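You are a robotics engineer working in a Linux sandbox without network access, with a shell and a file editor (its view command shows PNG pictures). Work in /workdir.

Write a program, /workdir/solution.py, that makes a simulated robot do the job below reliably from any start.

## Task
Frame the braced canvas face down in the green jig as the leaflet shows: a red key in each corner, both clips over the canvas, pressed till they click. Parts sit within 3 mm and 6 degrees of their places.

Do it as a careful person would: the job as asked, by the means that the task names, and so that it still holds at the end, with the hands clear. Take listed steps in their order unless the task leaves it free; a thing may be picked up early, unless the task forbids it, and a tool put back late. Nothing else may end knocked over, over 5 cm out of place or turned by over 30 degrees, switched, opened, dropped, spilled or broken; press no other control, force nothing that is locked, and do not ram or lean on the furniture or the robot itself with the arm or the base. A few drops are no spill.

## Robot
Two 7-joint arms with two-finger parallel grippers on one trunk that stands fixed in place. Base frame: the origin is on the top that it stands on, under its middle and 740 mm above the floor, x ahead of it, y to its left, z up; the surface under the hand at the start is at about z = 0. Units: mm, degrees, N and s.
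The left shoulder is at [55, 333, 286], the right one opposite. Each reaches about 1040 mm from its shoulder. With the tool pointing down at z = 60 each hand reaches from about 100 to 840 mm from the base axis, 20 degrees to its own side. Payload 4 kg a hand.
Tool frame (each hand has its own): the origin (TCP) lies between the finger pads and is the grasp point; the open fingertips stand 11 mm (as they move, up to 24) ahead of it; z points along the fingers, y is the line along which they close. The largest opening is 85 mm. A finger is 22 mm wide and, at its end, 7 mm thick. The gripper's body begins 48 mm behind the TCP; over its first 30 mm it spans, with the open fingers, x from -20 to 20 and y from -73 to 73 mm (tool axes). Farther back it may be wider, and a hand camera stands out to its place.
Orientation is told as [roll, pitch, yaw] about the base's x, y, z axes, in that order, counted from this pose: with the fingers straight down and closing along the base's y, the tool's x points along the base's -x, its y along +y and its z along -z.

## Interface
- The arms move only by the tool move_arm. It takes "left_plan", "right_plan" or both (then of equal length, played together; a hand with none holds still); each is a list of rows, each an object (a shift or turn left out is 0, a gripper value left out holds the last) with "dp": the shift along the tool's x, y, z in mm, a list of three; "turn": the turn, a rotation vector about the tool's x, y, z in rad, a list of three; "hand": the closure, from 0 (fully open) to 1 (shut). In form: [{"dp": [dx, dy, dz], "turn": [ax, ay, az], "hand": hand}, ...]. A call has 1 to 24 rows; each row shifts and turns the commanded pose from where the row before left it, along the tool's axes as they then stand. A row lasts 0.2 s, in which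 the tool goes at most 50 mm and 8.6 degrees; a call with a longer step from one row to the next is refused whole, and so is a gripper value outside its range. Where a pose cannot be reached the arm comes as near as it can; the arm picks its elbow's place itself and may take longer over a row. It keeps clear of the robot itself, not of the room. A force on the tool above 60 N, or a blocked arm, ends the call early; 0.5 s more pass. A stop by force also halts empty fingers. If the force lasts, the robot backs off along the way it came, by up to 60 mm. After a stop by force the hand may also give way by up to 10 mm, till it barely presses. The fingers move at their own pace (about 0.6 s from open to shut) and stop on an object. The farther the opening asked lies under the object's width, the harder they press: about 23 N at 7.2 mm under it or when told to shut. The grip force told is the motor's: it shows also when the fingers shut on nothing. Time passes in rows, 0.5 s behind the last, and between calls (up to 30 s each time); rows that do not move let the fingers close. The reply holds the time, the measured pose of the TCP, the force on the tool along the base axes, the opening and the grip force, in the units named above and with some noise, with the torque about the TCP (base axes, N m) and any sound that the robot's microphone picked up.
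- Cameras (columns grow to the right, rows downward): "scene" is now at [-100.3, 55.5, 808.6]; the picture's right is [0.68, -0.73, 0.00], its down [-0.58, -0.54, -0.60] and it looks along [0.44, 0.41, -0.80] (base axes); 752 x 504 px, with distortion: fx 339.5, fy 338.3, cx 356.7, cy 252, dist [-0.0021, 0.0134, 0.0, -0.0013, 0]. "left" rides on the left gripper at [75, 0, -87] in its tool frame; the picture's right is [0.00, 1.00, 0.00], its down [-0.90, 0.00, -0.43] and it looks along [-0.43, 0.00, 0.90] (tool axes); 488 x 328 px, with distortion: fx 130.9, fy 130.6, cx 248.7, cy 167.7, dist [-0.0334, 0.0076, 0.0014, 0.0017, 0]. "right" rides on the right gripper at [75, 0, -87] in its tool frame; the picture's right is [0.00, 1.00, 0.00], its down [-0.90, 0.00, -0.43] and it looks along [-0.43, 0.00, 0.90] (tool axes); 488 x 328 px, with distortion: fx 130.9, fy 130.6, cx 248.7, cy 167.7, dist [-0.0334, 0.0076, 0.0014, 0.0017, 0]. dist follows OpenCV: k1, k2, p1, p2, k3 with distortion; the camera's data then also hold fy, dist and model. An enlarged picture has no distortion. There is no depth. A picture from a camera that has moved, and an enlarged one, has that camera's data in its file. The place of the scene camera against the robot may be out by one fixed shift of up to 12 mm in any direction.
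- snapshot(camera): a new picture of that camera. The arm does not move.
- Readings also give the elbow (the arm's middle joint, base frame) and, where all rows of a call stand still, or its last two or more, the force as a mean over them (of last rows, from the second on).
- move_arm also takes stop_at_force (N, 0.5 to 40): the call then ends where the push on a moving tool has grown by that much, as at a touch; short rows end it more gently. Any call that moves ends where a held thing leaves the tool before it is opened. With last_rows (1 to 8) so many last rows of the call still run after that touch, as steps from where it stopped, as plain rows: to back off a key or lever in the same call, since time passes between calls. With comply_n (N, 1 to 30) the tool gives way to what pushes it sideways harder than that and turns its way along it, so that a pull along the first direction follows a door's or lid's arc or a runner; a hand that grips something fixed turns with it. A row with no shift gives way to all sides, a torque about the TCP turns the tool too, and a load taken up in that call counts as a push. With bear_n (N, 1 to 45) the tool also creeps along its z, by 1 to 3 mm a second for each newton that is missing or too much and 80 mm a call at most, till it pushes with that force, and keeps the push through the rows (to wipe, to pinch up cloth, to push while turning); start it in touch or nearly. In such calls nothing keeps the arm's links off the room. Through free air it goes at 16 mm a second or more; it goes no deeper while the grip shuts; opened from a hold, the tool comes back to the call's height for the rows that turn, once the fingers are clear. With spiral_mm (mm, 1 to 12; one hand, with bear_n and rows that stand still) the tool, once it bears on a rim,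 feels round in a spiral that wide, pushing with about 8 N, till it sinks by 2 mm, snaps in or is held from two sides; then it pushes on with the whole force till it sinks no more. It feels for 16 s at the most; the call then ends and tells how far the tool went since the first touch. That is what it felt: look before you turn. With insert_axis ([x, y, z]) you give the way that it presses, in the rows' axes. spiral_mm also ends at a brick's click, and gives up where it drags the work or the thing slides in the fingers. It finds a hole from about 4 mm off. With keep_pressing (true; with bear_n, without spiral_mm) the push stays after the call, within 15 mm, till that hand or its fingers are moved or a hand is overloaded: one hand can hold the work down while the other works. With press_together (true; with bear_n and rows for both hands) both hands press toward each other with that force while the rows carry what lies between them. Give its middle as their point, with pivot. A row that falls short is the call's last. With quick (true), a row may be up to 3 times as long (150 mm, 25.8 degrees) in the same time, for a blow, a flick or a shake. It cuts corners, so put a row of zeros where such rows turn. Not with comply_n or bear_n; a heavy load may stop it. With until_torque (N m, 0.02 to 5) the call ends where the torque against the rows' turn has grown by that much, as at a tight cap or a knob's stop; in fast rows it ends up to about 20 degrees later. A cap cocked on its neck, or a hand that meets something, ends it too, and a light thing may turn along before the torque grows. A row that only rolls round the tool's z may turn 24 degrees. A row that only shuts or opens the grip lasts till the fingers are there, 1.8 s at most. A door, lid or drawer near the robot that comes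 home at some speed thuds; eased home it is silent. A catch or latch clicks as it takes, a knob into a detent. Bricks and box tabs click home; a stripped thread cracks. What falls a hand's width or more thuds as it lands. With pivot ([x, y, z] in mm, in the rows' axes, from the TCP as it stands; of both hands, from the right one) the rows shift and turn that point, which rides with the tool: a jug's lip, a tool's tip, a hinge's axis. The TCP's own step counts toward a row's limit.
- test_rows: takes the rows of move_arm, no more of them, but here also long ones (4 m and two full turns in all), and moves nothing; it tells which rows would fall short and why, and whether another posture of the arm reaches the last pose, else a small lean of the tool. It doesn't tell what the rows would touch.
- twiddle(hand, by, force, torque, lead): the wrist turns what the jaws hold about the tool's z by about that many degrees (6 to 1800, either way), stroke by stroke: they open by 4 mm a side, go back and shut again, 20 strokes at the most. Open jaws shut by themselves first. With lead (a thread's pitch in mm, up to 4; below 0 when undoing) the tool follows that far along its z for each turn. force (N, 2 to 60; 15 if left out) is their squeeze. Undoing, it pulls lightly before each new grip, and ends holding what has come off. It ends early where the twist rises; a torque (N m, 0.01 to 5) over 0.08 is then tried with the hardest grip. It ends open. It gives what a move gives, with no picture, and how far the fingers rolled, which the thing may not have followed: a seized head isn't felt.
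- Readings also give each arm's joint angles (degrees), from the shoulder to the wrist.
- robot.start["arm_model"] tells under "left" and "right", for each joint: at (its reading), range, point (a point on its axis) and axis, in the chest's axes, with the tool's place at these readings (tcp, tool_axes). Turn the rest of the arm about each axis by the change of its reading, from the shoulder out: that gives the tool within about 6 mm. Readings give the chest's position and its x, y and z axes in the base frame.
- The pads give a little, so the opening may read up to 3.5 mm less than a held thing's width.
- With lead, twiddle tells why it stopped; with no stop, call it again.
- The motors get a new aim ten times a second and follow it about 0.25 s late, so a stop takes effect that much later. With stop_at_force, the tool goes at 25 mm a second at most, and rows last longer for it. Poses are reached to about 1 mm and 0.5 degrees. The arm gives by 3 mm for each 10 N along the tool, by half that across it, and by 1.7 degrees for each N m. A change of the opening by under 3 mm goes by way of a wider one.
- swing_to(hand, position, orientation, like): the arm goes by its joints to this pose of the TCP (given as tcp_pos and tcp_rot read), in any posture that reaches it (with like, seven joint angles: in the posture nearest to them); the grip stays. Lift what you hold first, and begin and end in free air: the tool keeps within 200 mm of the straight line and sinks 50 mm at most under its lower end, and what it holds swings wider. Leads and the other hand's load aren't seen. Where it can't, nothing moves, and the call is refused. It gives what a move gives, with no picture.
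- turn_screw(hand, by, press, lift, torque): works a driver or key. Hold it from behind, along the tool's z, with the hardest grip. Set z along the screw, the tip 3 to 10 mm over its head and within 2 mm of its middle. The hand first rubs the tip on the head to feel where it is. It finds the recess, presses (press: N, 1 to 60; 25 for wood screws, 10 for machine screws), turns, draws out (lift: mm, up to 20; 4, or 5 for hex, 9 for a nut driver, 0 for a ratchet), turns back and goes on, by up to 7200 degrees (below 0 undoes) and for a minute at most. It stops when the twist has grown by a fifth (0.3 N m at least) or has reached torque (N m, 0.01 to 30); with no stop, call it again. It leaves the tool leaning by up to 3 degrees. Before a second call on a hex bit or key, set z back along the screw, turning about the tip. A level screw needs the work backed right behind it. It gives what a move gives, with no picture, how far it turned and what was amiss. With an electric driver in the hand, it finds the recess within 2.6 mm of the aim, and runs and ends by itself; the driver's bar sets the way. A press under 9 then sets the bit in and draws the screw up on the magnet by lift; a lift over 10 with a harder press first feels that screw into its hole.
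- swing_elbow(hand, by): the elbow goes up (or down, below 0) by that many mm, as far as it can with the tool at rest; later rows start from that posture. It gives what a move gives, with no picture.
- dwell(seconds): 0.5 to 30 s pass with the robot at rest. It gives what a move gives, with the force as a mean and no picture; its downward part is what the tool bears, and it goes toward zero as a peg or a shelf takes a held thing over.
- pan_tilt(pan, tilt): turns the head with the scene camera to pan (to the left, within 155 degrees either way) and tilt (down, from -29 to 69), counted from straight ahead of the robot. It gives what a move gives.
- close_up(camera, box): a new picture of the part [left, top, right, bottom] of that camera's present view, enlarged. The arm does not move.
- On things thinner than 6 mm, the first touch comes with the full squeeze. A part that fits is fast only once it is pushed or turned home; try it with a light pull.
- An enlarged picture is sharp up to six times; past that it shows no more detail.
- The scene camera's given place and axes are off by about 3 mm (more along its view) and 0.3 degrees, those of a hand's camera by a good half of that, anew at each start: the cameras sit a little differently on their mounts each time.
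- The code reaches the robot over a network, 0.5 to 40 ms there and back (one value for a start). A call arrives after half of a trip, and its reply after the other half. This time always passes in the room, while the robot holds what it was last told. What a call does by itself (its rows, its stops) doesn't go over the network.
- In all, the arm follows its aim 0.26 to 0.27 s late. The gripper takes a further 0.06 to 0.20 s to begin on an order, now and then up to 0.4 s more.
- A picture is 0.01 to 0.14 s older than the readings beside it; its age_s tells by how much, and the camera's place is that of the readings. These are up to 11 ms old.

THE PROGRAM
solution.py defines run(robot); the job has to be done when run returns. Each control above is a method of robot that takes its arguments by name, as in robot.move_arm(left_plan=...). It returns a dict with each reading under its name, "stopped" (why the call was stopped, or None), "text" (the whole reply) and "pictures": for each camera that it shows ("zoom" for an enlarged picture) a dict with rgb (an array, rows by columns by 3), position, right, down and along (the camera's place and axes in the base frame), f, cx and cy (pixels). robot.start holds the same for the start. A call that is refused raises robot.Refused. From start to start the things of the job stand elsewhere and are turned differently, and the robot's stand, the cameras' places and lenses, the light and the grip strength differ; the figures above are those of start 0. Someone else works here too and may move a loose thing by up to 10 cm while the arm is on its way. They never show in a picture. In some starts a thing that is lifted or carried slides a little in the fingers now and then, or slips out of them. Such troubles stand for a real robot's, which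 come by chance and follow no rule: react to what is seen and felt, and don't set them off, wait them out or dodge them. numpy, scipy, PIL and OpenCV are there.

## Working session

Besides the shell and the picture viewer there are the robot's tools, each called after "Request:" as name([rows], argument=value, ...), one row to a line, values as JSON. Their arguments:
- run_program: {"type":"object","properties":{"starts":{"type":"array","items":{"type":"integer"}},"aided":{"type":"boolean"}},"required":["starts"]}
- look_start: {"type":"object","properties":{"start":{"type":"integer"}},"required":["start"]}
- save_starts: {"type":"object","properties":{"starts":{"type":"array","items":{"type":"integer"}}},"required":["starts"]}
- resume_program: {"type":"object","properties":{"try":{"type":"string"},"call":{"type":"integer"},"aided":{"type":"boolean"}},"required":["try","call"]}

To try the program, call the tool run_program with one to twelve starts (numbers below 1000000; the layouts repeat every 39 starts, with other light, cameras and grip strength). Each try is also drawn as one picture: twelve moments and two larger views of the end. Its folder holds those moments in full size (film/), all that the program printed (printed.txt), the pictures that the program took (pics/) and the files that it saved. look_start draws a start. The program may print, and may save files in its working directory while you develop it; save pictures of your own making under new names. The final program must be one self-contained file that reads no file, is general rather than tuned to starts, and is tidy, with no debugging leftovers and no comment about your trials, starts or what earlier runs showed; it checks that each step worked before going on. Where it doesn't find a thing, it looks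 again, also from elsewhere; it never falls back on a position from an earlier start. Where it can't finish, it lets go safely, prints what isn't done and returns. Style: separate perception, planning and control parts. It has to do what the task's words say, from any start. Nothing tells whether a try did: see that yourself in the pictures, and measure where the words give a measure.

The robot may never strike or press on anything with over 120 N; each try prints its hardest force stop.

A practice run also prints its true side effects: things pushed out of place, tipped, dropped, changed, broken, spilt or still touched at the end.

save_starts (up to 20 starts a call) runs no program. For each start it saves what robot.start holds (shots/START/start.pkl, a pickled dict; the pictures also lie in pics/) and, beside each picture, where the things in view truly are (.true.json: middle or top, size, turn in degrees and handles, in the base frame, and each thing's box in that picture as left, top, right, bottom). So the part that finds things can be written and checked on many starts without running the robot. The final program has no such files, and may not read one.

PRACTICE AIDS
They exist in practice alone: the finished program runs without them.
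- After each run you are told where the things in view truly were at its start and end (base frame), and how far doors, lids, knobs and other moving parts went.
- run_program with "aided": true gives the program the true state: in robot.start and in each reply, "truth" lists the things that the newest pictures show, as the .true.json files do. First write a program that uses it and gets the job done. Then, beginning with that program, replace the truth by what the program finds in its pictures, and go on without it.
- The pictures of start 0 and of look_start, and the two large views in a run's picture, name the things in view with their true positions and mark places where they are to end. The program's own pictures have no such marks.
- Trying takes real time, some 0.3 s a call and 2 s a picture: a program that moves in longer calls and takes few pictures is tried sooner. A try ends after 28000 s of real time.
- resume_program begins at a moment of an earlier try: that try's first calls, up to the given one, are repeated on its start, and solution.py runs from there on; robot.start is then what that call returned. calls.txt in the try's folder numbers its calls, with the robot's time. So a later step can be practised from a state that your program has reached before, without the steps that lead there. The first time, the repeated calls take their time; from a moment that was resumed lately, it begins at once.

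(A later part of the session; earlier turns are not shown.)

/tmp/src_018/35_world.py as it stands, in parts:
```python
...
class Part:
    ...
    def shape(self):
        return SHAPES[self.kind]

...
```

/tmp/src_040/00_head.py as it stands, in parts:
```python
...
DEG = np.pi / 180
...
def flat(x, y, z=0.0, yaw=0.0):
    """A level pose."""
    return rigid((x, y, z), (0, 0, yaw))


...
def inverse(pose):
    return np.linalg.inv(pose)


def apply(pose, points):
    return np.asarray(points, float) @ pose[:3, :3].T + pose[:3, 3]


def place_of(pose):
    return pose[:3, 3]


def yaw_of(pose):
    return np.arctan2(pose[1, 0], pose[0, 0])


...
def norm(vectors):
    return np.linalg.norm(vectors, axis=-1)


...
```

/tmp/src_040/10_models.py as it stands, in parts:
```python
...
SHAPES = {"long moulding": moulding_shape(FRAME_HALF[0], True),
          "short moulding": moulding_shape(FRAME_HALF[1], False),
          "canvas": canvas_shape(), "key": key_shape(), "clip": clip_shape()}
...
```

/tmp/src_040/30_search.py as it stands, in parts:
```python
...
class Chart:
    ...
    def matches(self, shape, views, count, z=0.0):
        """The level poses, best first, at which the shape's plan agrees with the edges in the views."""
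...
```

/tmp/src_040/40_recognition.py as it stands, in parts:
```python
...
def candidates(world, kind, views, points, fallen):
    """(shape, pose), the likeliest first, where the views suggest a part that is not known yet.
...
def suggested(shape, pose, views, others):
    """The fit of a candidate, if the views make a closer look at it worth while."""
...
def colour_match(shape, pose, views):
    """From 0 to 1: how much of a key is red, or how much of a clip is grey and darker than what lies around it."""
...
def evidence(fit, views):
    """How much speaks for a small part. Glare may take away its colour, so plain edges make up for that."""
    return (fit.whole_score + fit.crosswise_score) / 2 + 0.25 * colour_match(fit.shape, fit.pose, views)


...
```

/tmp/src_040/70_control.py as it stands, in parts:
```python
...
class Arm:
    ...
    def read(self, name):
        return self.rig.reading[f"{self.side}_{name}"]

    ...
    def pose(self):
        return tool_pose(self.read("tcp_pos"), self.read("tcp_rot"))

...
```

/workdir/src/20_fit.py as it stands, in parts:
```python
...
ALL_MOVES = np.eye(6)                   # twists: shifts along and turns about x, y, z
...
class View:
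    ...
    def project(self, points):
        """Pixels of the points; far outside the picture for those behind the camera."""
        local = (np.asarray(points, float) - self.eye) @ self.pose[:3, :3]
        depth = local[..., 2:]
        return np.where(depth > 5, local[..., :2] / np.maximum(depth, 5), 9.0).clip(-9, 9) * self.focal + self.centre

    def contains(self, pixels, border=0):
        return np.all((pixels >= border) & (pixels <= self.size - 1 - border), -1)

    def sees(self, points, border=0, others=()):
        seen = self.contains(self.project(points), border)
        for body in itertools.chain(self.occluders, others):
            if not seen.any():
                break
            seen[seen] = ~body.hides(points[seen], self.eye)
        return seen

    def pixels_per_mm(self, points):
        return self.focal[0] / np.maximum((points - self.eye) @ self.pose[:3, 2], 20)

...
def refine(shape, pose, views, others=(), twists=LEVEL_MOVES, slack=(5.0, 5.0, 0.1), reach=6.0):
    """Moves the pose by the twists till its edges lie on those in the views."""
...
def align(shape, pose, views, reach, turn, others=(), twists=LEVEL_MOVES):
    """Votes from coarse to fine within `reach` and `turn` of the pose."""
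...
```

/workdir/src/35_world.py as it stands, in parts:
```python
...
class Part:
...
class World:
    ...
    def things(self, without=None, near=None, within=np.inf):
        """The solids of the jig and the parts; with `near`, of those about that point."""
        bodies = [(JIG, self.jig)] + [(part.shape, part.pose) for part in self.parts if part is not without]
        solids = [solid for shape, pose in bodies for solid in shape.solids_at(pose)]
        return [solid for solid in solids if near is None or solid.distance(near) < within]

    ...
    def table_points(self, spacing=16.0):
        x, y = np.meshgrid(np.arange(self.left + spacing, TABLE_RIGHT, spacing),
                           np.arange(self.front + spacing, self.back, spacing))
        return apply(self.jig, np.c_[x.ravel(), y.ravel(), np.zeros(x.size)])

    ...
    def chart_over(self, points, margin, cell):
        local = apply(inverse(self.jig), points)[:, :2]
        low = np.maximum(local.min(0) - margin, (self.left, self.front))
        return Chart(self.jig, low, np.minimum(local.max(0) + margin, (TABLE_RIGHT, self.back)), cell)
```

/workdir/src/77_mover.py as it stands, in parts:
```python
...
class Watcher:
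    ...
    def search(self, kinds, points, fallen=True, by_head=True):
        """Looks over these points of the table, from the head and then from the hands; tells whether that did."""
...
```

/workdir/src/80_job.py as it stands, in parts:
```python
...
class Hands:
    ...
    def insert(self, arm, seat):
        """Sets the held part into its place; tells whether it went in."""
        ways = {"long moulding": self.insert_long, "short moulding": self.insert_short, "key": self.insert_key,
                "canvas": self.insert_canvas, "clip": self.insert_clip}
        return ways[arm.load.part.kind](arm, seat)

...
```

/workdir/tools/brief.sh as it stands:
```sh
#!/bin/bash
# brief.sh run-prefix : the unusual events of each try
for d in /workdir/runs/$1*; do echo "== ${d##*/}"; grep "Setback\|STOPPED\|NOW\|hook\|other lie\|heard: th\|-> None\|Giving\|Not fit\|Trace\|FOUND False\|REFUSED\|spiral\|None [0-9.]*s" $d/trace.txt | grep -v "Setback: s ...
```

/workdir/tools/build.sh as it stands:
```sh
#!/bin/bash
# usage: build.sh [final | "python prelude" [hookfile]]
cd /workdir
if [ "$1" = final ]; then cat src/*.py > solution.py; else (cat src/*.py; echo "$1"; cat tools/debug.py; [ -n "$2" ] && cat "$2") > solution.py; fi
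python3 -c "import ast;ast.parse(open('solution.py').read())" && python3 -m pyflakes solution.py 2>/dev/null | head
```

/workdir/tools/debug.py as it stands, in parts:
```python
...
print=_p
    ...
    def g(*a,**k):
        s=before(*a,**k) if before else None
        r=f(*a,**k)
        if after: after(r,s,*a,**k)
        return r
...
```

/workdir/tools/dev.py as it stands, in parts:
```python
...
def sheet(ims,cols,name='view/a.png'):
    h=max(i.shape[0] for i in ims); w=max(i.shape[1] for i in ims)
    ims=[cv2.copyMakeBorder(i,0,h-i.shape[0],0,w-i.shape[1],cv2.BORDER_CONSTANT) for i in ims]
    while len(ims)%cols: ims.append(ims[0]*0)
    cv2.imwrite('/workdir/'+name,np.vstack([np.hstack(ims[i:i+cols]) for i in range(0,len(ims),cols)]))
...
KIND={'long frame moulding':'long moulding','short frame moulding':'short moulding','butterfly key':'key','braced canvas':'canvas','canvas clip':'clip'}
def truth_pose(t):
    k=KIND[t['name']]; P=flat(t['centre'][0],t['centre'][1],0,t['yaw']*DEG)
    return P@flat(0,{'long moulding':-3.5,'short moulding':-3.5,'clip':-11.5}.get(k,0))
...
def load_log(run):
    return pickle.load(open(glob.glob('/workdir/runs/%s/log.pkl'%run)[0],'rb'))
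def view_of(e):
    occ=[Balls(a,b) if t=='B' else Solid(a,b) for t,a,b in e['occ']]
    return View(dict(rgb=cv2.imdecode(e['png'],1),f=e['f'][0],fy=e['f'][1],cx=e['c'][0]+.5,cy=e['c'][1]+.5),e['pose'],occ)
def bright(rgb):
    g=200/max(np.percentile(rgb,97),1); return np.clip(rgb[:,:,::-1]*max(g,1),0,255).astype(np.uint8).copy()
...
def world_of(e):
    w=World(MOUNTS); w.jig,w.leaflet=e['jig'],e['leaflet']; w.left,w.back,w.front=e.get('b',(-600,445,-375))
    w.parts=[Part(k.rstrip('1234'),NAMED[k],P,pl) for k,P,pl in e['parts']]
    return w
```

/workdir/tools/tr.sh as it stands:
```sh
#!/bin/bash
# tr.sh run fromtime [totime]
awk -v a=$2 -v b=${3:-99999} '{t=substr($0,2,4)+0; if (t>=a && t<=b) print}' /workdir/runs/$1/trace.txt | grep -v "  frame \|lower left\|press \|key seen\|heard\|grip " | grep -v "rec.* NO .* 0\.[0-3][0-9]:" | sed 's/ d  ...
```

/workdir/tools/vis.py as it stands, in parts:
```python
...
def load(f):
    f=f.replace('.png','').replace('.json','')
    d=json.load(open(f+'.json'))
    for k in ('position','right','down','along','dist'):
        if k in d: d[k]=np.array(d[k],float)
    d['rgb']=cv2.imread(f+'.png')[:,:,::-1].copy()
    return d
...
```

```bash
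cd /workdir; cat > /tmp/reg.py <<'E'
import sys,re; sys.path.insert(0,'/workdir/tools')
exec(open('/workdir/tools/dev.py').read())
rows=[]
for d in sorted(glob.glob('/workdir/runs/040_start*')):
    run=d.split('/')[-1]; L=load_log(run)['log']
    for line in open(d+'/trace.txt'):
        m=re.search(r'rec (long moulding|short moulding|canvas) (OK|NO) \((\S+) (\S+) .*\[([\d, ]+)\]\s*$',line)
        if not m: continue
        idx=[int(x) for x in m.group(5).split(',')]
        e=L[idx[0]]
        if e['cam']=='scene': continue
        w=world_of(e); xy=np.array([float(m.group(3)),float(m.group(4))])
        ps=[p for p in w.parts if p.kind==m.group(1) and not p.toppled and norm(p.pose[:2,3]-xy)<16 and p.pose[2,2]>0.9999]
        ts=[truth_pose(t) for t in e['truth'] if KIND.get(t['name'])==m.group(1)]
        ts=[t for t in ts if norm(t[:2,3]-xy)<10]
        if not ps or not ts: continue
        p=ps[0]; vs=[view_of(L[i]) for i in idx]; others=w.things(p,place_of(p.pose),p.shape.radius+40)
        reach=16 if p.place is None else 6
        P=align(p.shape,p.pose,vs,reach,reach/p.shape.radius,others)
        slack=np.array([5.,5,2,0,0,.1])
        a=refine(p.shape,P,vs,others,ALL_MOVES[slack>0],slack[slack>0]); b=refine(p.shape,P,vs,others)
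        rows.append((a.worth,b.worth,norm(a.pose[:2,3]-ts[0][:2,3]),norm(b.pose[:2,3]-ts[0][:2,3]),min(a.detail_scores,default=1),min(b.detail_scores,default=1),a.pose[2,3]-p.pose[2,3]))
        if abs(a.worth-b.worth)>0.05 or rows[-1][4]<0.5: print(run,m.group(1),p.place,idx,np.array(rows[-1]))
R=np.array(rows); print(len(R),R.mean(0),np.percentile(R,[5,50,95],axis=0))
E
time python3 /tmp/reg.py; tools/brief.sh 040 | cut -c1-200 | grep -v "293" | head -120
```

```text
040_start285 long moulding None [42, 43, 44] [ 0.86  0.8   0.44  1.02  0.77  0.68 -0.62]
040_start285 long moulding 1 [47, 48, 49] [ 0.51  0.67  0.66  0.34  0.15  0.46 -2.53]
040_start285 long moulding 1 [50, 51, 52] [ 0.79  0.71  0.24  0.38  0.75  0.63 -0.71]
040_start285 short moulding 0 [67, 68, 69] [ 0.83  0.74  0.34  0.29  0.74  0.59 -0.77]
040_start285 short moulding 1 [80, 81, 82] [ 0.84  0.75  0.22  0.1   0.75  0.61 -0.88]
040_start286 long moulding None [33, 34, 35] [ 0.84  0.72  0.51  1.09  0.75  0.54 -0.67]
040_start286 long moulding None [36, 37, 38] [ 0.85  0.75  0.49  1.08  0.77  0.58 -0.53]
040_start286 long moulding None [39, 40, 41] [ 0.85  0.79  0.83  0.78  0.77  0.67 -0.57]
040_start286 long moulding 1 [44, 45, 46] [ 0.79  0.74  0.4   0.3   0.65  0.57 -0.87]
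040_start286 short moulding None [47, 48, 49] [ 0.8   0.69  0.23  0.63  0.72  0.52 -0.96]
040_start286 short moulding None [60, 61, 62] [ 0.82  0.73  0.18  0.79  0.74  0.58 -0.91]
040_start286 short moulding 0 [65, 66, 67] [ 0.77  0.71  0.42  0.57  0.69  0.57 -0.55]
040_start287 long moulding 1 [54, 55, 56] [ 0.67  0.8   0.26  0.18  0.44  0.69 -1.08]
040_start288 long moulding None [40, 41, 42] [ 0.86  0.78  0.32  0.61  0.78  0.64 -0.73]
040_start288 short moulding None [59, 60, 61] [ 0.86  0.76  0.33  0.6   0.77  0.63 -1.06]
040_start288 short moulding 1 [64, 65, 66] [ 0.84  0.7   0.61  0.57  0.76  0.54 -1.  ]
040_start288 short moulding None [80, 81, 82] [ 0.78  0.61  0.6   0.39  0.67  0.4  -1.19]
040_start289 short moulding None [47, 48, 49] [ 0.84  0.72  0.4   0.97  0.78  0.59 -0.83]
040_start291 long moulding None [29, 30, 31] [ 0.86  0.74  0.65  1.09  0.77  0.57 -0.82]
040_start291 long moulding 1 [34, 35, 36] [ 0.56  0.69  0.27  0.28  0.22  0.52 -1.87]
040_start291 long moulding None [40, 41, 42] [ 0.85  0.73  0.58  0.93  0.76  0.57 -0.89]
040_start291 short moulding None [52, 53, 54] [ 0.81  0.72  0.4   0.38  0.73  0.6  -1.03]
040_start291 short moulding 0 [57, 58, 59] [ 0.82  0.74  0.19  0.24  0.74  0.61 -0.9 ]
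040_start291 short moulding None [60, 61, 62] [ 0.84  0.71  0.92  0.92  0.78  0.58 -1.08]
040_start291 short moulding 1 [65, 66, 67] [ 0.85  0.77  0.86  0.86  0.76  0.65 -0.95]
040_start292 short moulding 1 [97, 98, 99] [ 0.8   0.72  0.85  1.02  0.75  0.61 -0.37]
040_start293 long moulding None [44, 45, 46] [ 0.56  0.83  1.62  0.3   0.23  0.76 -1.57]
040_start293 long moulding None [50, 51, 52] [ 0.57  0.83  1.66  0.34  0.24  0.76 -1.61]
040_start293 long moulding None [56, 57, 58] [ 0.57  0.83  1.72  0.32  0.24  0.76 -1.6 ]
040_start293 long moulding None [62, 63, 64] [ 0.58  0.84  1.74  0.24  0.26  0.76 -1.55]
040_start293 long moulding None [68, 69, 70] [ 0.57  0.84  1.83  0.21  0.24  0.76 -1.52]
040_start293 long moulding None [74, 75, 76] [ 0.58  0.83  1.84  0.23  0.26  0.75 -1.59]
040_start293 long moulding None [80, 81, 82] [ 0.58  0.83  1.78  0.28  0.25  0.75 -1.59]
040_start293 long moulding None [86, 87, 88] [ 0.58  0.84  1.88  0.22  0.25  0.76 -1.55]
040_start293 long moulding None [92, 93, 94] [ 0.58  0.83  1.85  0.26  0.26  0.74 -1.61]
040_start293 long moulding None [98, 99, 100] [ 0.58  0.8   1.83  0.3   0.26  0.7  -1.68]
040_start293 long moulding None [104, 105, 106] [ 0.58  0.82  1.88  0.26  0.25  0.74 -1.64]
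040_start293 long moulding None [110, 111, 112] [ 0.58  0.83  1.87  0.2   0.26  0.75 -1.59]
040_start293 long moulding None [116, 117, 118] [ 0.57  0.84  1.86  0.21  0.25  0.76 -1.52]
040_start293 long moulding None [122, 123, 124] [ 0.57  0.84  1.9   0.21  0.24  0.76 -1.56]
040_start293 long moulding None [128, 129, 130] [ 0.58  0.82  1.86  0.21  0.26  0.72 -1.62]
040_start295 long moulding 0 [46, 47, 48] [ 0.77  0.85  0.8   0.81  0.64  0.79 -0.46]
040_start295 short moulding None [59, 60, 61] [ 0.84  0.78  0.45  0.93  0.76  0.67 -0.76]
040_start295 short moulding 0 [64, 65, 66] [ 0.84  0.76  0.61  0.55  0.78  0.65 -0.62]
040_start295 short moulding None [67, 68, 69] [ 0.86  0.79  0.4   0.32  0.78  0.68 -0.85]
040_start295 short moulding 1 [72, 73, 74] [ 0.85  0.77  0.49  0.33  0.77  0.63 -0.82]
040_start296 short moulding 1 [72, 73, 74] [ 0.85  0.76  0.62  0.08  0.77  0.6  -0.77]
124 [ 0.8   0.81  0.65  0.5   0.7   0.72 -0.74] [[ 0.57  0.71  0.19  0.15  0.24  0.57 -1.64]
 [ 0.84  0.82  0.47  0.4   0.76  0.74 -0.63]
 [ 0.88  0.87  1.85  1.02  0.85  0.84 -0.06]]
== 040_start285
== 040_start286
[ 111| 90] Setback: the short m does not sit in the fingers as it should
[ 126|102] Setback: a short m is not where it was seen
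[ 376|268] STOPPED move_arm stopped in row 1 (right hand): it sank and bears again, or is held from two sides[array([297.2,  -1.1,  48.9])]
[ 376|268]   spiral time: 376 | left_tcp_pos: [361.3, 469.2, 609.3] | left_tcp_rot: [0.0, 26.1, -155.0] | left_contact_force: [0.1, -0.5, -0.3] | left
== 040_start287
[ 134| 90] STOPPED move_arm stopped in row 7 (left hand): the held thing left the tool [array([319.2, 590.6, 108.8])]
[ 288|181] STOPPED swing_to stopped (left hand): the held thing left the tool [array([385.4, 515.2, 108. ])]
[ 288|181]     heard: thud
[ 334|214] STOPPED swing_to stopped (left hand): the held thing left the tool [array([379.2, 295.8, 108. ])]
[ 405|260] PLAN key left (438 360 0|42.8) -> None (444 -19 0|0.2) lean 36 gc 6.2
[ 534|350] PLAN clip left (31 471 0|-146.8) -> None (364 20 0|-179.8) lean 24 gc 2.0
[ 549|357] Setback: the fingers closed to 0 mm at a clip
[ 551|358] PLAN clip left (32 472 0|-147.3) -> None (364 20 0|-179.8) lean 24 gc 2.0
[ 554|360] Setback: a clip is not where it was seen
== 040_start288
[ 151|116] PLAN short m right (98 106 0|-8.6) -> None (319 39 0|-45.0) lean 0 gc 0.0
[ 173|129] PLAN short m right (98 106 0|-8.6) -> None (319 39 0|-45.0) lean 0 gc 0.0
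== 040_start289
== 040_start290
[  66| 47] Setback: the fingers came down on something at a long m
[  69| 52] Setback: a long m is not where it was seen
== 040_start291
[ 276|206] STOPPED move_arm stopped in row 1 (left hand): it sank and bears again, or is held from two sides[array([220. , 199.1,  59.7])]
[ 276|206]   spiral time: 275 | left_tcp_pos: [220.0, 199.1, 59.7] | left_tcp_rot: [0.0, -12.0, 179.6] | left_contact_force: [-0.2, -0.4, 0.5] | left_
== 040_start292
[ 148| 84] FOUND False 10 cpu 39
[ 349|230] PLAN key right (192 400 0|-22.6) -> None (363 92 0|45.0) lean -24 gc 4.5
[ 412|263] PLAN key right (280 59 0|32.6) -> None (363 92 0|45.0) lean 36 gc 8.2
[ 632|404] FOUND False 10 cpu 22
[  88| 61] Setback: a long m is not where it was seen
[ 106| 68] Setback: a long m is not where it was seen
[ 125| 75] Setback: a long m is not where it was seen
[ 143| 82] Setback: a long m is not where it was seen
[ 163| 89] Setback: a long m is not where it was seen
[ 183| 96] Setback: a long m is not where it was seen
[ 207|103] Setback: a long m is not where it was seen
[ 228|110] Setback: a long m is not where it was seen
[ 250|117] Setback: a long m is not where it was seen
[ 270|124] Setback: a long m is not where it was seen
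[ 289|131] Setback: a long m is not where it was seen
[ 307|138] Setback: a long m is not where it was seen
[ 325|145] Setback: a long m is not where it was seen
[ 343|152] Setback: a long m is not where it was seen
[ 361|159] Giving up: a long m is not where it was seen
[ 370|160] Not fitted: 2 x long m, 2 x short m, 4 x key, 1 x canvas, 2 x clip
== 040_start294
[ 106| 81] Setback: the fingers closed to 0 mm at a long m
[ 110| 84] Setback: a long m is not where it was seen
[ 160|111] STOPPED swing_to stopped (left hand): the held thing left the tool [array([279.8, 179.1, 106.7])]
[ 349|228] STOPPED swing_to stopped (left hand): the held thing left the tool [array([211.8, 509.1, 109.5])]
[ 372|248] PLAN key1 left (104 694 0|-40.9) -> None (439 740 20|180 t72) lean -12 gc 0.7
[ 396|257] REFUSED swing_to was refused: it found no way there; nothing moved
[ 397|258] REFUSED swing_to was refused: it found no way there; nothing moved
[ 399|259] REFUSED swing_to was refused: it found no way there; nothing moved
[ 399|259] Setback: swing_to was refused: it found no way there; nothing moved
[ 413|265] PLAN key1 left (359 660 0|-89.9) -> None (559 140 20|-135 t72) lean -12 gc 0.7
== 040_start295
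[ 103| 75] PLAN long m left (234 524 0|12.8) -> None (251 482 0|12.8) lean -24 gc 2.0
[ 225|157] Setback: the fingers closed to 0 mm at a key
[ 229|160] Setback: a key is not where it was seen
[ 404|287] STOPPED swing_to stopped (left hand): the held thing left the tool [array([215.3,  -1.5, 108.7])]
== 040_start296
[ 345|245] Setback: the fingers closed to 0 mm at a canvas
[ 348|252] Setback: a canvas is not where it was seen
real	0m53.365s
user	0m51.296s
sys	0m0.431s
```

```bash
cd /workdir; tools/tr.sh 040_start292 0 150 | cut -c1-170 | head -60; echo ...; tools/tr.sh 040_start292 560 900 | cut -c1-170 | head -90
```

```text
[   0|  2] room (286.5 -102.7 0.0|-90.3) leaf (507.0 -36.9 0.0|-88.3) -612 460 -372 dz 3.7
[   2|  9]   rec long moulding OK (236.8 180.1 -0.2|-3.0) 0.88:0.71 0.68  3..7
[   2|  9]   rec long moulding OK (287.5 104.5 -1.1|0.6) 0.84:0.68 0.66  3..7
[   2|  9]   rec short moulding OK (315.8 -380.0 -0.6|179.7) 0.84:0.57 0.72  3..7
[   2|  9]   rec short moulding OK (375.0 -311.1 -0.3|179.3) 0.83:0.68  3..7
[   2|  9]   rec canvas OK (296.1 -509.4 -0.6|-9.7) 0.87:0.83 0.87  3..7
[   2| 10]   rec canvas OK (296.9 -510.0 -1.8|-9.6) 0.91:0.88 0.88  [8]
[   2| 11]   rec key OK (61.9 176.9 0.0|68.3) 0.78:0.78  [9]
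[   2| 12]   rec key OK (169.4 265.1 0.0|1.0) 0.83:0.83  [10]
[   2| 13]   rec key OK (186.7 397.7 0.0|-22.9) 0.78:0.78  [11]
[   2| 14]   rec key OK (272.8 56.8 0.0|31.6) 0.54:0.54  [12]
[   2| 15]   rec clip NO (78.4 20.4 0.0|64.7) 0.48:0.48  [13]
[   2| 16]   rec clip NO (78.2 -24.5 0.0|104.8) 0.46:0.46  [14]
[   2| 17]   rec clip OK (119.5 -21.5 0.0|60.9) 0.76:0.76  [15]
[  26| 26]   rec canvas OK (296.5 -509.7 -1.3|-9.7) 0.89:0.86 0.80 0.91  3..22
[  26| 27]   rec clip NO (665.9 -391.7 0.0|-0.4) 0.41:0.41  [23]
[  52| 41] mount (0.2 -1.4 -0.3|0.0 -0.0 -0.0) score 0.86 jig (294.9 -99.7 0.0|-90.0) 26..34
[  61| 44] see [ 139.6 -511.3    0. ] 164 right 35
[  61| 50]   rec clip NO (193.4 -625.5 0.0|-89.3) 0.41:0.41  [40]
[  61| 51]   rec clip NO (193.0 -696.4 0.0|-0.4) 0.41:0.41  [41]
[  73| 54] see [78.3 10.9  5. ] 1 right 43
[  78| 58] see [125.8 444.4   0. ] 77 right 46
[  81| 60] see [ 78.3 -15.    5. ] 1 right 47
[  89| 63] see [-60.3  -1.    0. ] 11 right 48
[  89| 64]   route 3 0.8s
[  99| 67] see [ 664.4 -381.1    5. ] 1 right 49
[  99| 69]   route 5 3.8s
[ 122| 74] see [ 34.3 393.2   0. ] 3 right 51
[ 122| 76]   route 7 4.7s
[ 148| 83] see [ 653.3 -395.7    5. ] 1 right 53
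[ 148| 84] FOUND False 10 cpu 39
[ 148| 84] PLAN long moulding right (243.8 182.9 0.0|-2.8) -> 0 (213.4 -99.7 12.0|-90.0) lean 0 gc 0.0 open 52 cost 1.3 0.7s
...
[ 564|368] see [ 137.8 -490.     0. ] 141 right 160
[ 564|372]   rec clip NO (265.7 -626.4 0.0|89.9) 0.40:0.40  [163]
[ 564|376]   rec clip NO (-69.7 41.4 0.0|178.1) 0.42:  [167]
[ 571|377] see [ 256.6 -690.5    5. ] 1 right 168
[ 571|380]   rec clip NO (194.5 -699.3 0.0|-4.1) 0.45:0.45  [170]
[ 584|384] see [117.9 437.3   0. ] 85 left 172
[ 590|387] see [ 75.9 -19.7   5. ] 1 left 174
[ 590|388]   route 3 0.6s
[ 601|391] see [-61.    8.4   0. ] 4 left 175
[ 601|392]   route 4 1.4s
[ 616|396] see [742.5 228.4   5. ] 1 left 176
[ 616|397]   route 3 0.1s
[ 626|400] see [ 19.  368.4   0. ] 1 left 177
[ 632|403] see [88.1 17.7  5. ] 1 left 178
[ 632|404] FOUND False 10 cpu 22
[ 632|412]   rec clip2 NO (92.2 22.6 0.0|-1.8) 0.47:0.47 alt 0.31 0.32 0.41 0.29 [186]
[ 632|413]   rec clip1 OK (254.7 -96.6 33.3|-88.9) 0.56:0.56 alt 0.27 0.53 0.30 0.28 0.29 [187]
[ 632|414]   rec clip1 OK (61.5 -4.8 0.0|93.5) 0.52:0.52 alt 0.33 0.64 0.29 0.30 [188]
[ 632|415]   rec clip2 OK (580.4 -250.6 0.0|-111.7) 0.64:0.64 alt 0.21 0.63 0.00 0.33 [189]
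[ 658|426]   rec clip NO (674.0 -390.3 0.0|2.6) 0.41:0.41 alt 0.27 0.23 0.31 0.27 [199]
[ 658|427]   rec clip2 OK (662.8 -286.9 0.0|-108.9) 0.50:0.50 alt 0.19 0.24 0.44 0.42 [200]
[ 658|428]   rec clip4 NO (714.5 -643.1 0.0|-13.1) 0.41:0.41 alt 0.28 0.25 0.27 0.29 [201]
[ 691|432]   rec clip OK (453.0 294.1 0.0|-35.7) 0.65:0.65 alt 0.36 0.31 0.40 0.38 [204]
[ 691|432] FOUND True 11 cpu 74
[ 691|432] PLAN clip left (453.0 294.1 0.0|-35.7) -> 0 (215.6 -99.3 34.0|-90.1) lean 0 gc 0.0 open 34 cost 1.9 0.4s
[ 718|435]   rec clip OK (455.2 296.5 0.0|-33.5) 0.67:0.67 alt 0.39 0.39 0.47 0.43 [205]
[ 729|441]   inhand clip 0.76:0.76 (0.1 -0.0 -0.0|0.0 0.1 -1.0) [206]
[ 738|450]   rec clip OK (215.4 -99.0 34.0|-89.2) 0.83:0.83  [209]
[ 738|450] FITTED clip 0 (-0.7 -1.0 0.0|0.8) 209
[ 741|451] see [294.9 -99.7   0. ] 3 left 210
[ 741|452] FITTED key 1 (0.6 0.3 0.0|-0.0) 210
[ 741|453] FITTED key 2 (0.4 -0.4 0.0|180.0) 211
[ 741|454] FITTED key 0 (0.5 -0.1 0.0|180.0) 212
[ 741|455] FITTED key 3 (-1.2 -0.9 0.0|-0.1) 213
[ 741|460]   rec canvas OK (294.1 -99.3 18.4|90.0) 0.93:0.90 0.89 0.92 0.92  214..218
[ 741|460] FITTED canvas 0 (-0.4 -0.8 0.0|-179.9) 218
[ 741|461]   rec clip OK (373.4 -100.1 34.0|88.6) 0.83:0.83  [219]
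[ 741|461] FITTED clip 1 (-0.4 0.0 0.0|-1.4) 219
[ 741|462]   rec clip OK (215.3 -99.0 34.0|-89.6) 0.81:0.81  [220]
[ 741|462] FITTED clip 0 (-0.7 -1.1 0.0|0.4) 220
[ 748|464] The frame is finished.
[ 749|466] END verdict worst 1.5 mm 3.0 deg dz 0.5 not there or unseen: []
[ 749|466] END real 1148 cpu 172 pics 222 fitted 11
```

```bash
cd /workdir; cat > /tmp/t292.py <<'E'
import sys; sys.path.insert(0,'/workdir/tools')
exec(open('/workdir/tools/dev.py').read())
L=load_log('040_start292')['log']
P=flat(455.2,296.5,0,-33.5*DEG); ims=[]
for i,e in enumerate(L[:205]):
    v=view_of(e); pt=place_of(P)[None]+(0,0,5)
    if v.contains(v.project(pt),4).all():
        s=v.pixels_per_mm(pt)[0]
        print(i,e['cam'],'%.2f'%s,v.sees(pt)[0],'%.2f'%refine(SHAPES['clip'],P,[v],reach=4).score, [t['centre'] for t in e['truth'] if 'clip' in t['name']])
        if s>0.8:
            x,y=v.project(pt)[0].astype(int); r=int(50*s)
            im=bright(v.rgb)[max(y-r,0):y+r,max(x-r,0):x+r]; im=cv2.resize(im,(300,300),interpolation=cv2.INTER_CUBIC); cv2.putText(im,str(i),(5,20),0,0.7,(0,255,255),2); ims.append(im)
sheet(ims[:12],4)
E
python3 /tmp/t292.py
```

```text
0 scene 0.34 True 0.02 [[117.0, -14.0, 8.0], [461.0, 306.0, 8.0]]
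2 scene 0.33 True 0.03 [[117.0, -14.0, 8.0], [461.0, 306.0, 8.0]]
5 scene 0.99 True 0.08 [[117.0, -14.0, 8.0], [461.0, 306.0, 8.0]]
17 scene 1.98 True -0.02 [[117.0, -14.0, 8.0], [461.0, 306.0, 8.0]]
20 scene 0.90 True 0.06 [[117.0, -14.0, 8.0], [461.0, 306.0, 8.0]]
25 left 0.58 False 0.00 [[117.0, -14.0, 8.0], [461.0, 306.0, 8.0]]
48 right 0.43 False 0.00 [[117.0, -14.0, 8.0], [461.0, 306.0, 8.0]]
51 right 0.51 False 0.13 [[117.0, -14.0, 8.0], [461.0, 306.0, 8.0]]
145 scene 0.35 True 0.14 [[362.0, -100.0, 42.0], [461.0, 306.0, 8.0]]
150 scene 1.00 True 0.44 [[362.0, -100.0, 42.0], [461.0, 306.0, 8.0]]
175 left 0.51 True 0.34 [[362.0, -100.0, 42.0], [461.0, 306.0, 8.0]]
190 scene 0.32 False 0.00 [[362.0, -100.0, 42.0], [461.0, 306.0, 8.0]]
191 scene 0.87 False 0.00 [[362.0, -100.0, 42.0], [461.0, 306.0, 8.0]]
192 scene 1.03 False 0.00 [[362.0, -100.0, 42.0], [461.0, 306.0, 8.0]]
202 scene 0.95 True 0.43 [[362.0, -100.0, 42.0], [461.0, 306.0, 8.0]]
203 scene 1.01 True 0.46 [[362.0, -100.0, 42.0], [461.0, 306.0, 8.0]]
204 scene 1.89 True 0.65 [[362.0, -100.0, 42.0], [461.0, 306.0, 8.0]]
```

View /workdir/view/a.png

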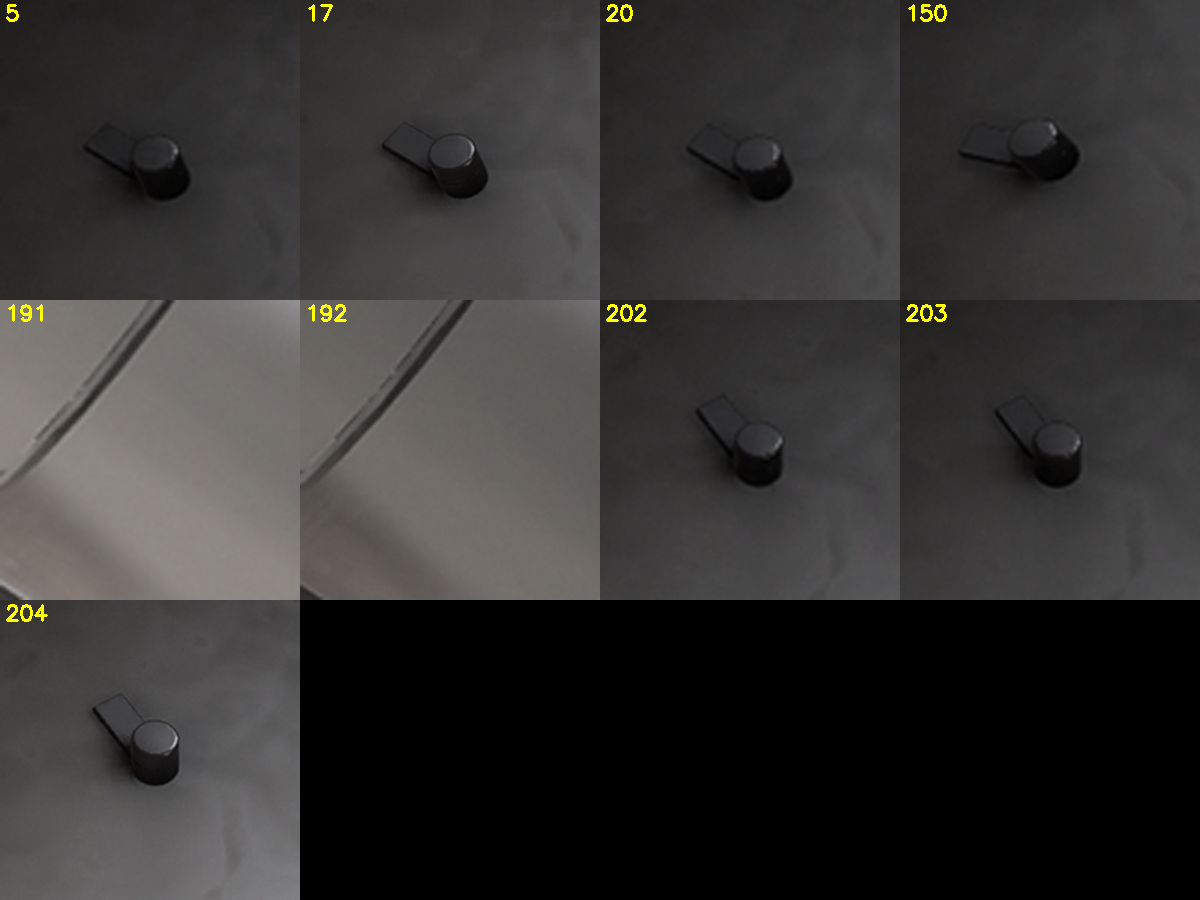

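```bash
cd /workdir; cat src/30_search.py; cat > /tmp/t292b.py <<'E'
import sys; sys.path.insert(0,'/workdir/tools')
exec(open('/workdir/tools/dev.py').read())
L=load_log('040_start292')['log']
sh=SHAPES['clip']
for idx in ([5],[17],[20],[150],[203],list(range(3,8)),list(range(146,152))):
    w=world_of(L[idx[-1]]); vs=[view_of(L[i]) for i in idx]
    pts=w.table_points(); seen=np.any([v.sees(pts,4) for v in vs],0); pts=pts[seen]
    ch=w.chart_over(pts,sh.radius+20,1.5)
    m=list(ch.matches(sh,vs,100,0.0))
    hit=[(i,round(s,2),place_of(P).round(0),round(yaw_of(P)/DEG)) for i,(s,P) in enumerate(m) if norm(P[:2,3]-(452,295))<18]
    c=candidates(w,'clip',vs,pts,False)
    hit2=[]
    for i,(s,P) in enumerate(c):
        if norm(P[:2,3]-(452,295))<18:
            f=refine(sh,P,vs,reach=4); hit2.append((i,place_of(P).round(0),round(f.whole_score,2),round(f.crosswise_score,2),round(colour_match(sh,f.pose,vs),2),round(evidence(f,vs),2)))
    print(idx,hit,hit2)
E
python3 /tmp/t292b.py
```

```text
# ======================================================================================
# Perception, part 2: searching the table from above
# ======================================================================================

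class Chart:
    """A grid over a level area, onto which views are laid."""

    def __init__(self, frame, low, high, cell):
        self.frame, self.cell = frame @ flat(*low), cell
        self.size = np.ceil(np.subtract(high, low) / cell).astype(int)

    def points(self, cells, z):
        return apply(self.frame, at_height(np.asarray(cells) * self.cell, z))

    def laid(self, view, image, z):
        """The image of a view as seen from above at height z, and how much each cell of it counts."""
        to_camera = inverse(view.pose) @ self.frame @ flat(0, 0, z) @ np.diag([self.cell, self.cell, 1, 1])
        lens = np.array([(view.focal[0], 0, view.centre[0]), (0, view.focal[1], view.centre[1]), (0, 0, 1)])
        coarse = np.maximum(self.size // 6, 2)
        axes = [(np.arange(n) + 0.5) * size / n - 0.5 for n, size in zip(coarse, self.size)]
        points = self.points(np.stack(np.meshgrid(*axes), -1).reshape(-1, 2), z)
        seen = view.sees(points, border=3)
        if not seen.any():
            return None, None
        detail = self.cell * view.focal[0] / norm(points - view.eye)
        blur = 0.4 * np.median(detail[seen])
        image = cv2.warpPerspective(cv2.GaussianBlur(image, (0, 0), blur), lens @ to_camera[:3, [0, 1, 3]],
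                                    tuple(self.size), flags=cv2.INTER_LINEAR | cv2.WARP_INVERSE_MAP,
                                    borderMode=cv2.BORDER_REPLICATE)
        weight = (seen * np.minimum(detail, 1) ** 2).reshape(coarse[::-1]).astype(np.float32)
        return image.reshape(*self.size[::-1], -1), cv2.resize(weight, tuple(self.size))

    def edges(self, views, cue, z, blur):
        """The edge field of all views together, as complex numbers."""
        total, weights = np.zeros((*self.size[::-1], 2), np.float32), np.float32(1e-3)
        for view in views:
            image, weight = self.laid(view, view.cue(cue), z)
            if image is not None:
                x, y, w, h = cv2.boundingRect((weight > 0).astype(np.uint8))
                part = np.s_[y:y + h, x:x + w]
                total[part] += weight[part][..., None] * edge_field(image[part], blur, weight[part] > 0)
                weights = weights + weight
        return (total[..., 0] + 1j * total[..., 1]) / weights

    def matches(self, shape, views, count, z=0.0):
        """The level poses, best first, at which the shape's plan agrees with the edges in the views."""
        radius = max(norm(outline).max() for outline, _ in shape.plan)
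        padded = [fft.next_fast_len(int(n + radius / self.cell)) for n in self.size[::-1]]
        layers = {}
        for outline, height in shape.plan:
            layers.setdefault(height, []).append(along_outline(outline, self.cell))
        layers = [(fft.fft2(self.edges(views, shape.cue, z + height, 1.2), padded), *np.hstack(parts))
                  for height, parts in layers.items()]
        total = sum(len(places) for _, places, _ in layers)
        best, best_yaw = np.full(padded, -1, np.float32), np.zeros(padded, np.float32)
        for yaw in np.linspace(0, shape.period, int(shape.period * radius / self.cell / 2.5), endpoint=False):
            spectrum = 0
            for edges, places, directions in layers:
                cells, stencil = places * np.exp(1j * yaw) / self.cell, np.zeros(padded, np.complex64)
                np.add.at(stencil, (np.round(cells.imag).astype(int), np.round(cells.real).astype(int)),
                          -(directions * np.exp(1j * yaw)) ** 2)
                spectrum = spectrum + edges * fft.fft2(stencil).conj()
            score = fft.ifft2(spectrum).real / total
            best_yaw[score > best] = yaw
            best = np.maximum(best, score)
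        return self.peaks(best[:self.size[1], :self.size[0]].copy(), best_yaw, radius, count, z)

    def peaks(self, scores, yaws, radius, count, z):
        """(score, pose) of the best cells. Each one lowers those in line with it, which share its long edges."""
        found = []
        for _ in range(count):
            row, column = np.unravel_index(np.argmax(scores), scores.shape)
            pose = flat(column * self.cell, row * self.cell, z, yaws[row, column])
            found.append((float(scores[row, column]), self.frame @ pose))
            ends = (apply(pose, [(-radius, 0, 0), (radius, 0, 0)])[:, :2] / self.cell).astype(int).tolist()
            scores[cv2.line(np.zeros(scores.shape, np.uint8), *ends, 1, int(24 / self.cell)) > 0] *= 0.8
            cv2.circle(scores, (int(column), int(row)), int(16 / self.cell), -1, -1)
        return found


def along_outline(outline, spacing):
    """Places and directions along a closed outline, as complex numbers."""
    ring = np.r_[outline, outline[:1]] @ [1, 1j]
    run = np.r_[0, np.cumsum(np.abs(np.diff(ring)))]
    at = np.arange(spacing / 2, run[-1], spacing)
    sides = np.diff(ring)[np.searchsorted(run, at) - 1]
    return np.array([np.interp(at, run, ring), sides / np.abs(sides)])
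[5] [(26, 0.26, array([436., 287.,   0.]), -27)] [(0, array([437., 286.,   0.]), np.float64(0.25), np.float64(0.15), np.float64(0.97), np.float64(0.44))]
[17] [(3, 0.26, array([436., 287.,   0.]), -27), (28, 0.17, array([452., 291.,   0.]), -27), (67, 0.11, array([470., 298.,   0.]), 107)] [(0, array([437., 286.,   0.]), np.float64(0.23), np.float64(0.19), np.float64(0.94), np.float64(0.44))]
[20] [(24, 0.22, array([451., 291.,   0.]), -27)] [(0, array([448., 291.,   0.]), np.float64(0.44), np.float64(0.32), np.float64(0.61), np.float64(0.54))]
[150] [(21, 0.27, array([457., 281.,   0.]), 9), (44, 0.23, array([445., 293.,   0.]), -26)] [(1, array([445., 291.,   0.]), np.float64(0.27), np.float64(0.14), np.float64(0.95), np.float64(0.44)), (15, array([456., 283.,   0.]), np.float64(0.05), np.float64(0.01), np.float64(0.75), np.float64(0.22))]
[203] [(11, 0.28, array([442., 289.,   0.]), -41), (29, 0.22, array([454., 278.,   0.]), 9), (48, 0.2, array([457., 293.,   0.]), -26)] [(0, array([454., 294.,   0.]), np.float64(0.42), np.float64(0.31), np.float64(0.73), np.float64(0.55)), (1, array([442., 288.,   0.]), np.float64(0.25), np.float64(0.18), np.float64(0.9), np.float64(0.44)), (6, array([456., 279.,   0.]), np.float64(0.08), np.float64(0.05), np.float64(0.72), np.float64(0.24))]
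[3, 4, 5, 6, 7] [] []
[146, 147, 148, 149, 150, 151] [(59, 0.27, array([456., 281.,   0.]), 9)] [(28, array([456., 283.,   0.]), np.float64(0.05), np.float64(0.01), np.float64(0.75), np.float64(0.22))]
```

```bash
cd /workdir; for d in runs/03[0-9]_start* runs/040_start*; do n=$(grep -c "FOUND False" $d/trace.txt 2>/dev/null); [ -n "$n" ] && [ "$n" != 0 ] && echo "$d $n $(grep FOUND $d/trace.txt | awk '{printf "%s%s/%s ", $0 ~ /False/ ? "F" : "T", "", $(NF-2)}')"; done; ls -d runs/03[0-9]_start* runs/040_start* | wc -l
```

```text
runs/032_start159 1 T/11 T/11 T/11 T/11 T/11 F/10 T/11 
runs/032_start42 4 F/10 T/10 T/10 T/10 T/11 F/10 F/10 F/10 
runs/033_start196 2 T/11 T/11 F/10 T/11 F/10 T/11 
runs/033_start202 2 T/11 T/11 F/10 F/10 T/11 
runs/033_start205 1 T/11 T/11 T/11 F/10 T/11 T/11 
runs/034_start199 3 T/11 T/11 F/10 F/10 F/10 
runs/035_start243 1 F/10 T/11 
runs/037_start60 1 T/11 F/10 T/11 
runs/038_start64 5 T/11 F/10 F/10 F/10 F/10 F/10 
runs/039_start278 1 F/10 T/11 
runs/040_start292 2 F/10 F/10 T/11 
78
```

```bash
cd /workdir; cat > /tmp/mkset.py <<'E'
import sys,re; sys.path.insert(0,'/workdir/tools')
exec(open('/workdir/tools/dev.py').read())
out=[]
for d in sorted(glob.glob('/workdir/runs/03[3-9]_start*')+glob.glob('/workdir/runs/040_start*')):
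    try: D=load_log(d.split('/')[-1])
    except Exception: continue
    L=D['log']
    if not L or not L[0]['truth']: continue
    m=None
    for line in open(d+'/trace.txt'):
        m=re.search(r'rec .* (\d+)\.\.(\d+)\s*$',line)
        if m or 'mount' in line: break
    if not m: continue
    idx=list(range(int(m.group(1)),int(m.group(2))+1))
    if any(L[i]['cam']!='scene' for i in idx): continue
    e=L[idx[-1]]; T=e['jig']@inverse(D['jig'])
    truth=[(KIND[t['name']],T@truth_pose(t)) for t in e['truth'] if t['name'] in KIND]
    out.append(dict(run=d.split('/')[-1],views=[{k:v for k,v in L[i].items() if k!='truth'} for i in idx],truth=truth))
pickle.dump(out,open('/tmp/sweeps.pkl','wb')); print(len(out))
E
python3 /tmp/mkset.py; cat > /tmp/evalc.py <<'E'
import sys,re; sys.path.insert(0,'/workdir/tools')
exec(open('/workdir/tools/dev.py').read())
if len(sys.argv)>2: exec(open(sys.argv[2]).read())
S=pickle.load(open('/tmp/sweeps.pkl','rb')); sh=SHAPES['clip']; res=[]; t0=time.time()
half=int(sys.argv[1])
for s in S[half::2]:
    vs=[view_of(e) for e in s['views']]; w=world_of(s['views'][-1])
    w.parts=[Part(k,SHAPES[k],P) for k,P in s['truth'] if k!='clip']
    pts=w.table_points(); pts=pts[np.any([v.sees(pts,4) for v in vs],0)]
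    c=candidates(w,'clip',vs,pts,False)
    sug=[]
    for shape,P in c:
        f=suggested(shape,P,vs,w.things(near=place_of(P),within=shape.radius+40))
        if f and not any(norm(f.pose[:2,3]-g.pose[:2,3])<12 for g in sug): sug.append(f)
    for k,P in s['truth']:
        if k=='clip' and any(v.sees(apply(P,sh.core),4,w.things()).mean()>0.8 for v in vs):
            ok=[i for i,f in enumerate(sug) if norm(f.pose[:2,3]-P[:2,3])<8]
            res.append(ok[0] if ok else 99)
            if res[-1]>2: print(s['run'],place_of(P).round(0),res[-1],len(sug),[round(norm(f.pose[:2,3]-P[:2,3])) for f in sug if norm(f.pose[:2,3]-P[:2,3])<25])
print(len(res),'found',sum(r<99 for r in res),'top2',sum(r<2 for r in res),'%.0fs'%(time.time()-t0))
E
(python3 /tmp/evalc.py 0 > /tmp/o0 &  python3 /tmp/evalc.py 1 > /tmp/o1; wait); cat /tmp/o0 /tmp/o1
```

```text
46
28 found 28 top2 28 67s
040_start292 [448. 293.   0.] 99 7 [14]
28 found 27 top2 26 72s
```

```bash
cd /workdir; tools/build.sh "LIMIT=2000"; python3 tools/unused.py
```

```text
unused ['_']
undefined {'trouble', 'refusal'}
long functions [('identify', 27), ('calibrate', 28), ('search', 27), ('fetch', 28)]
```

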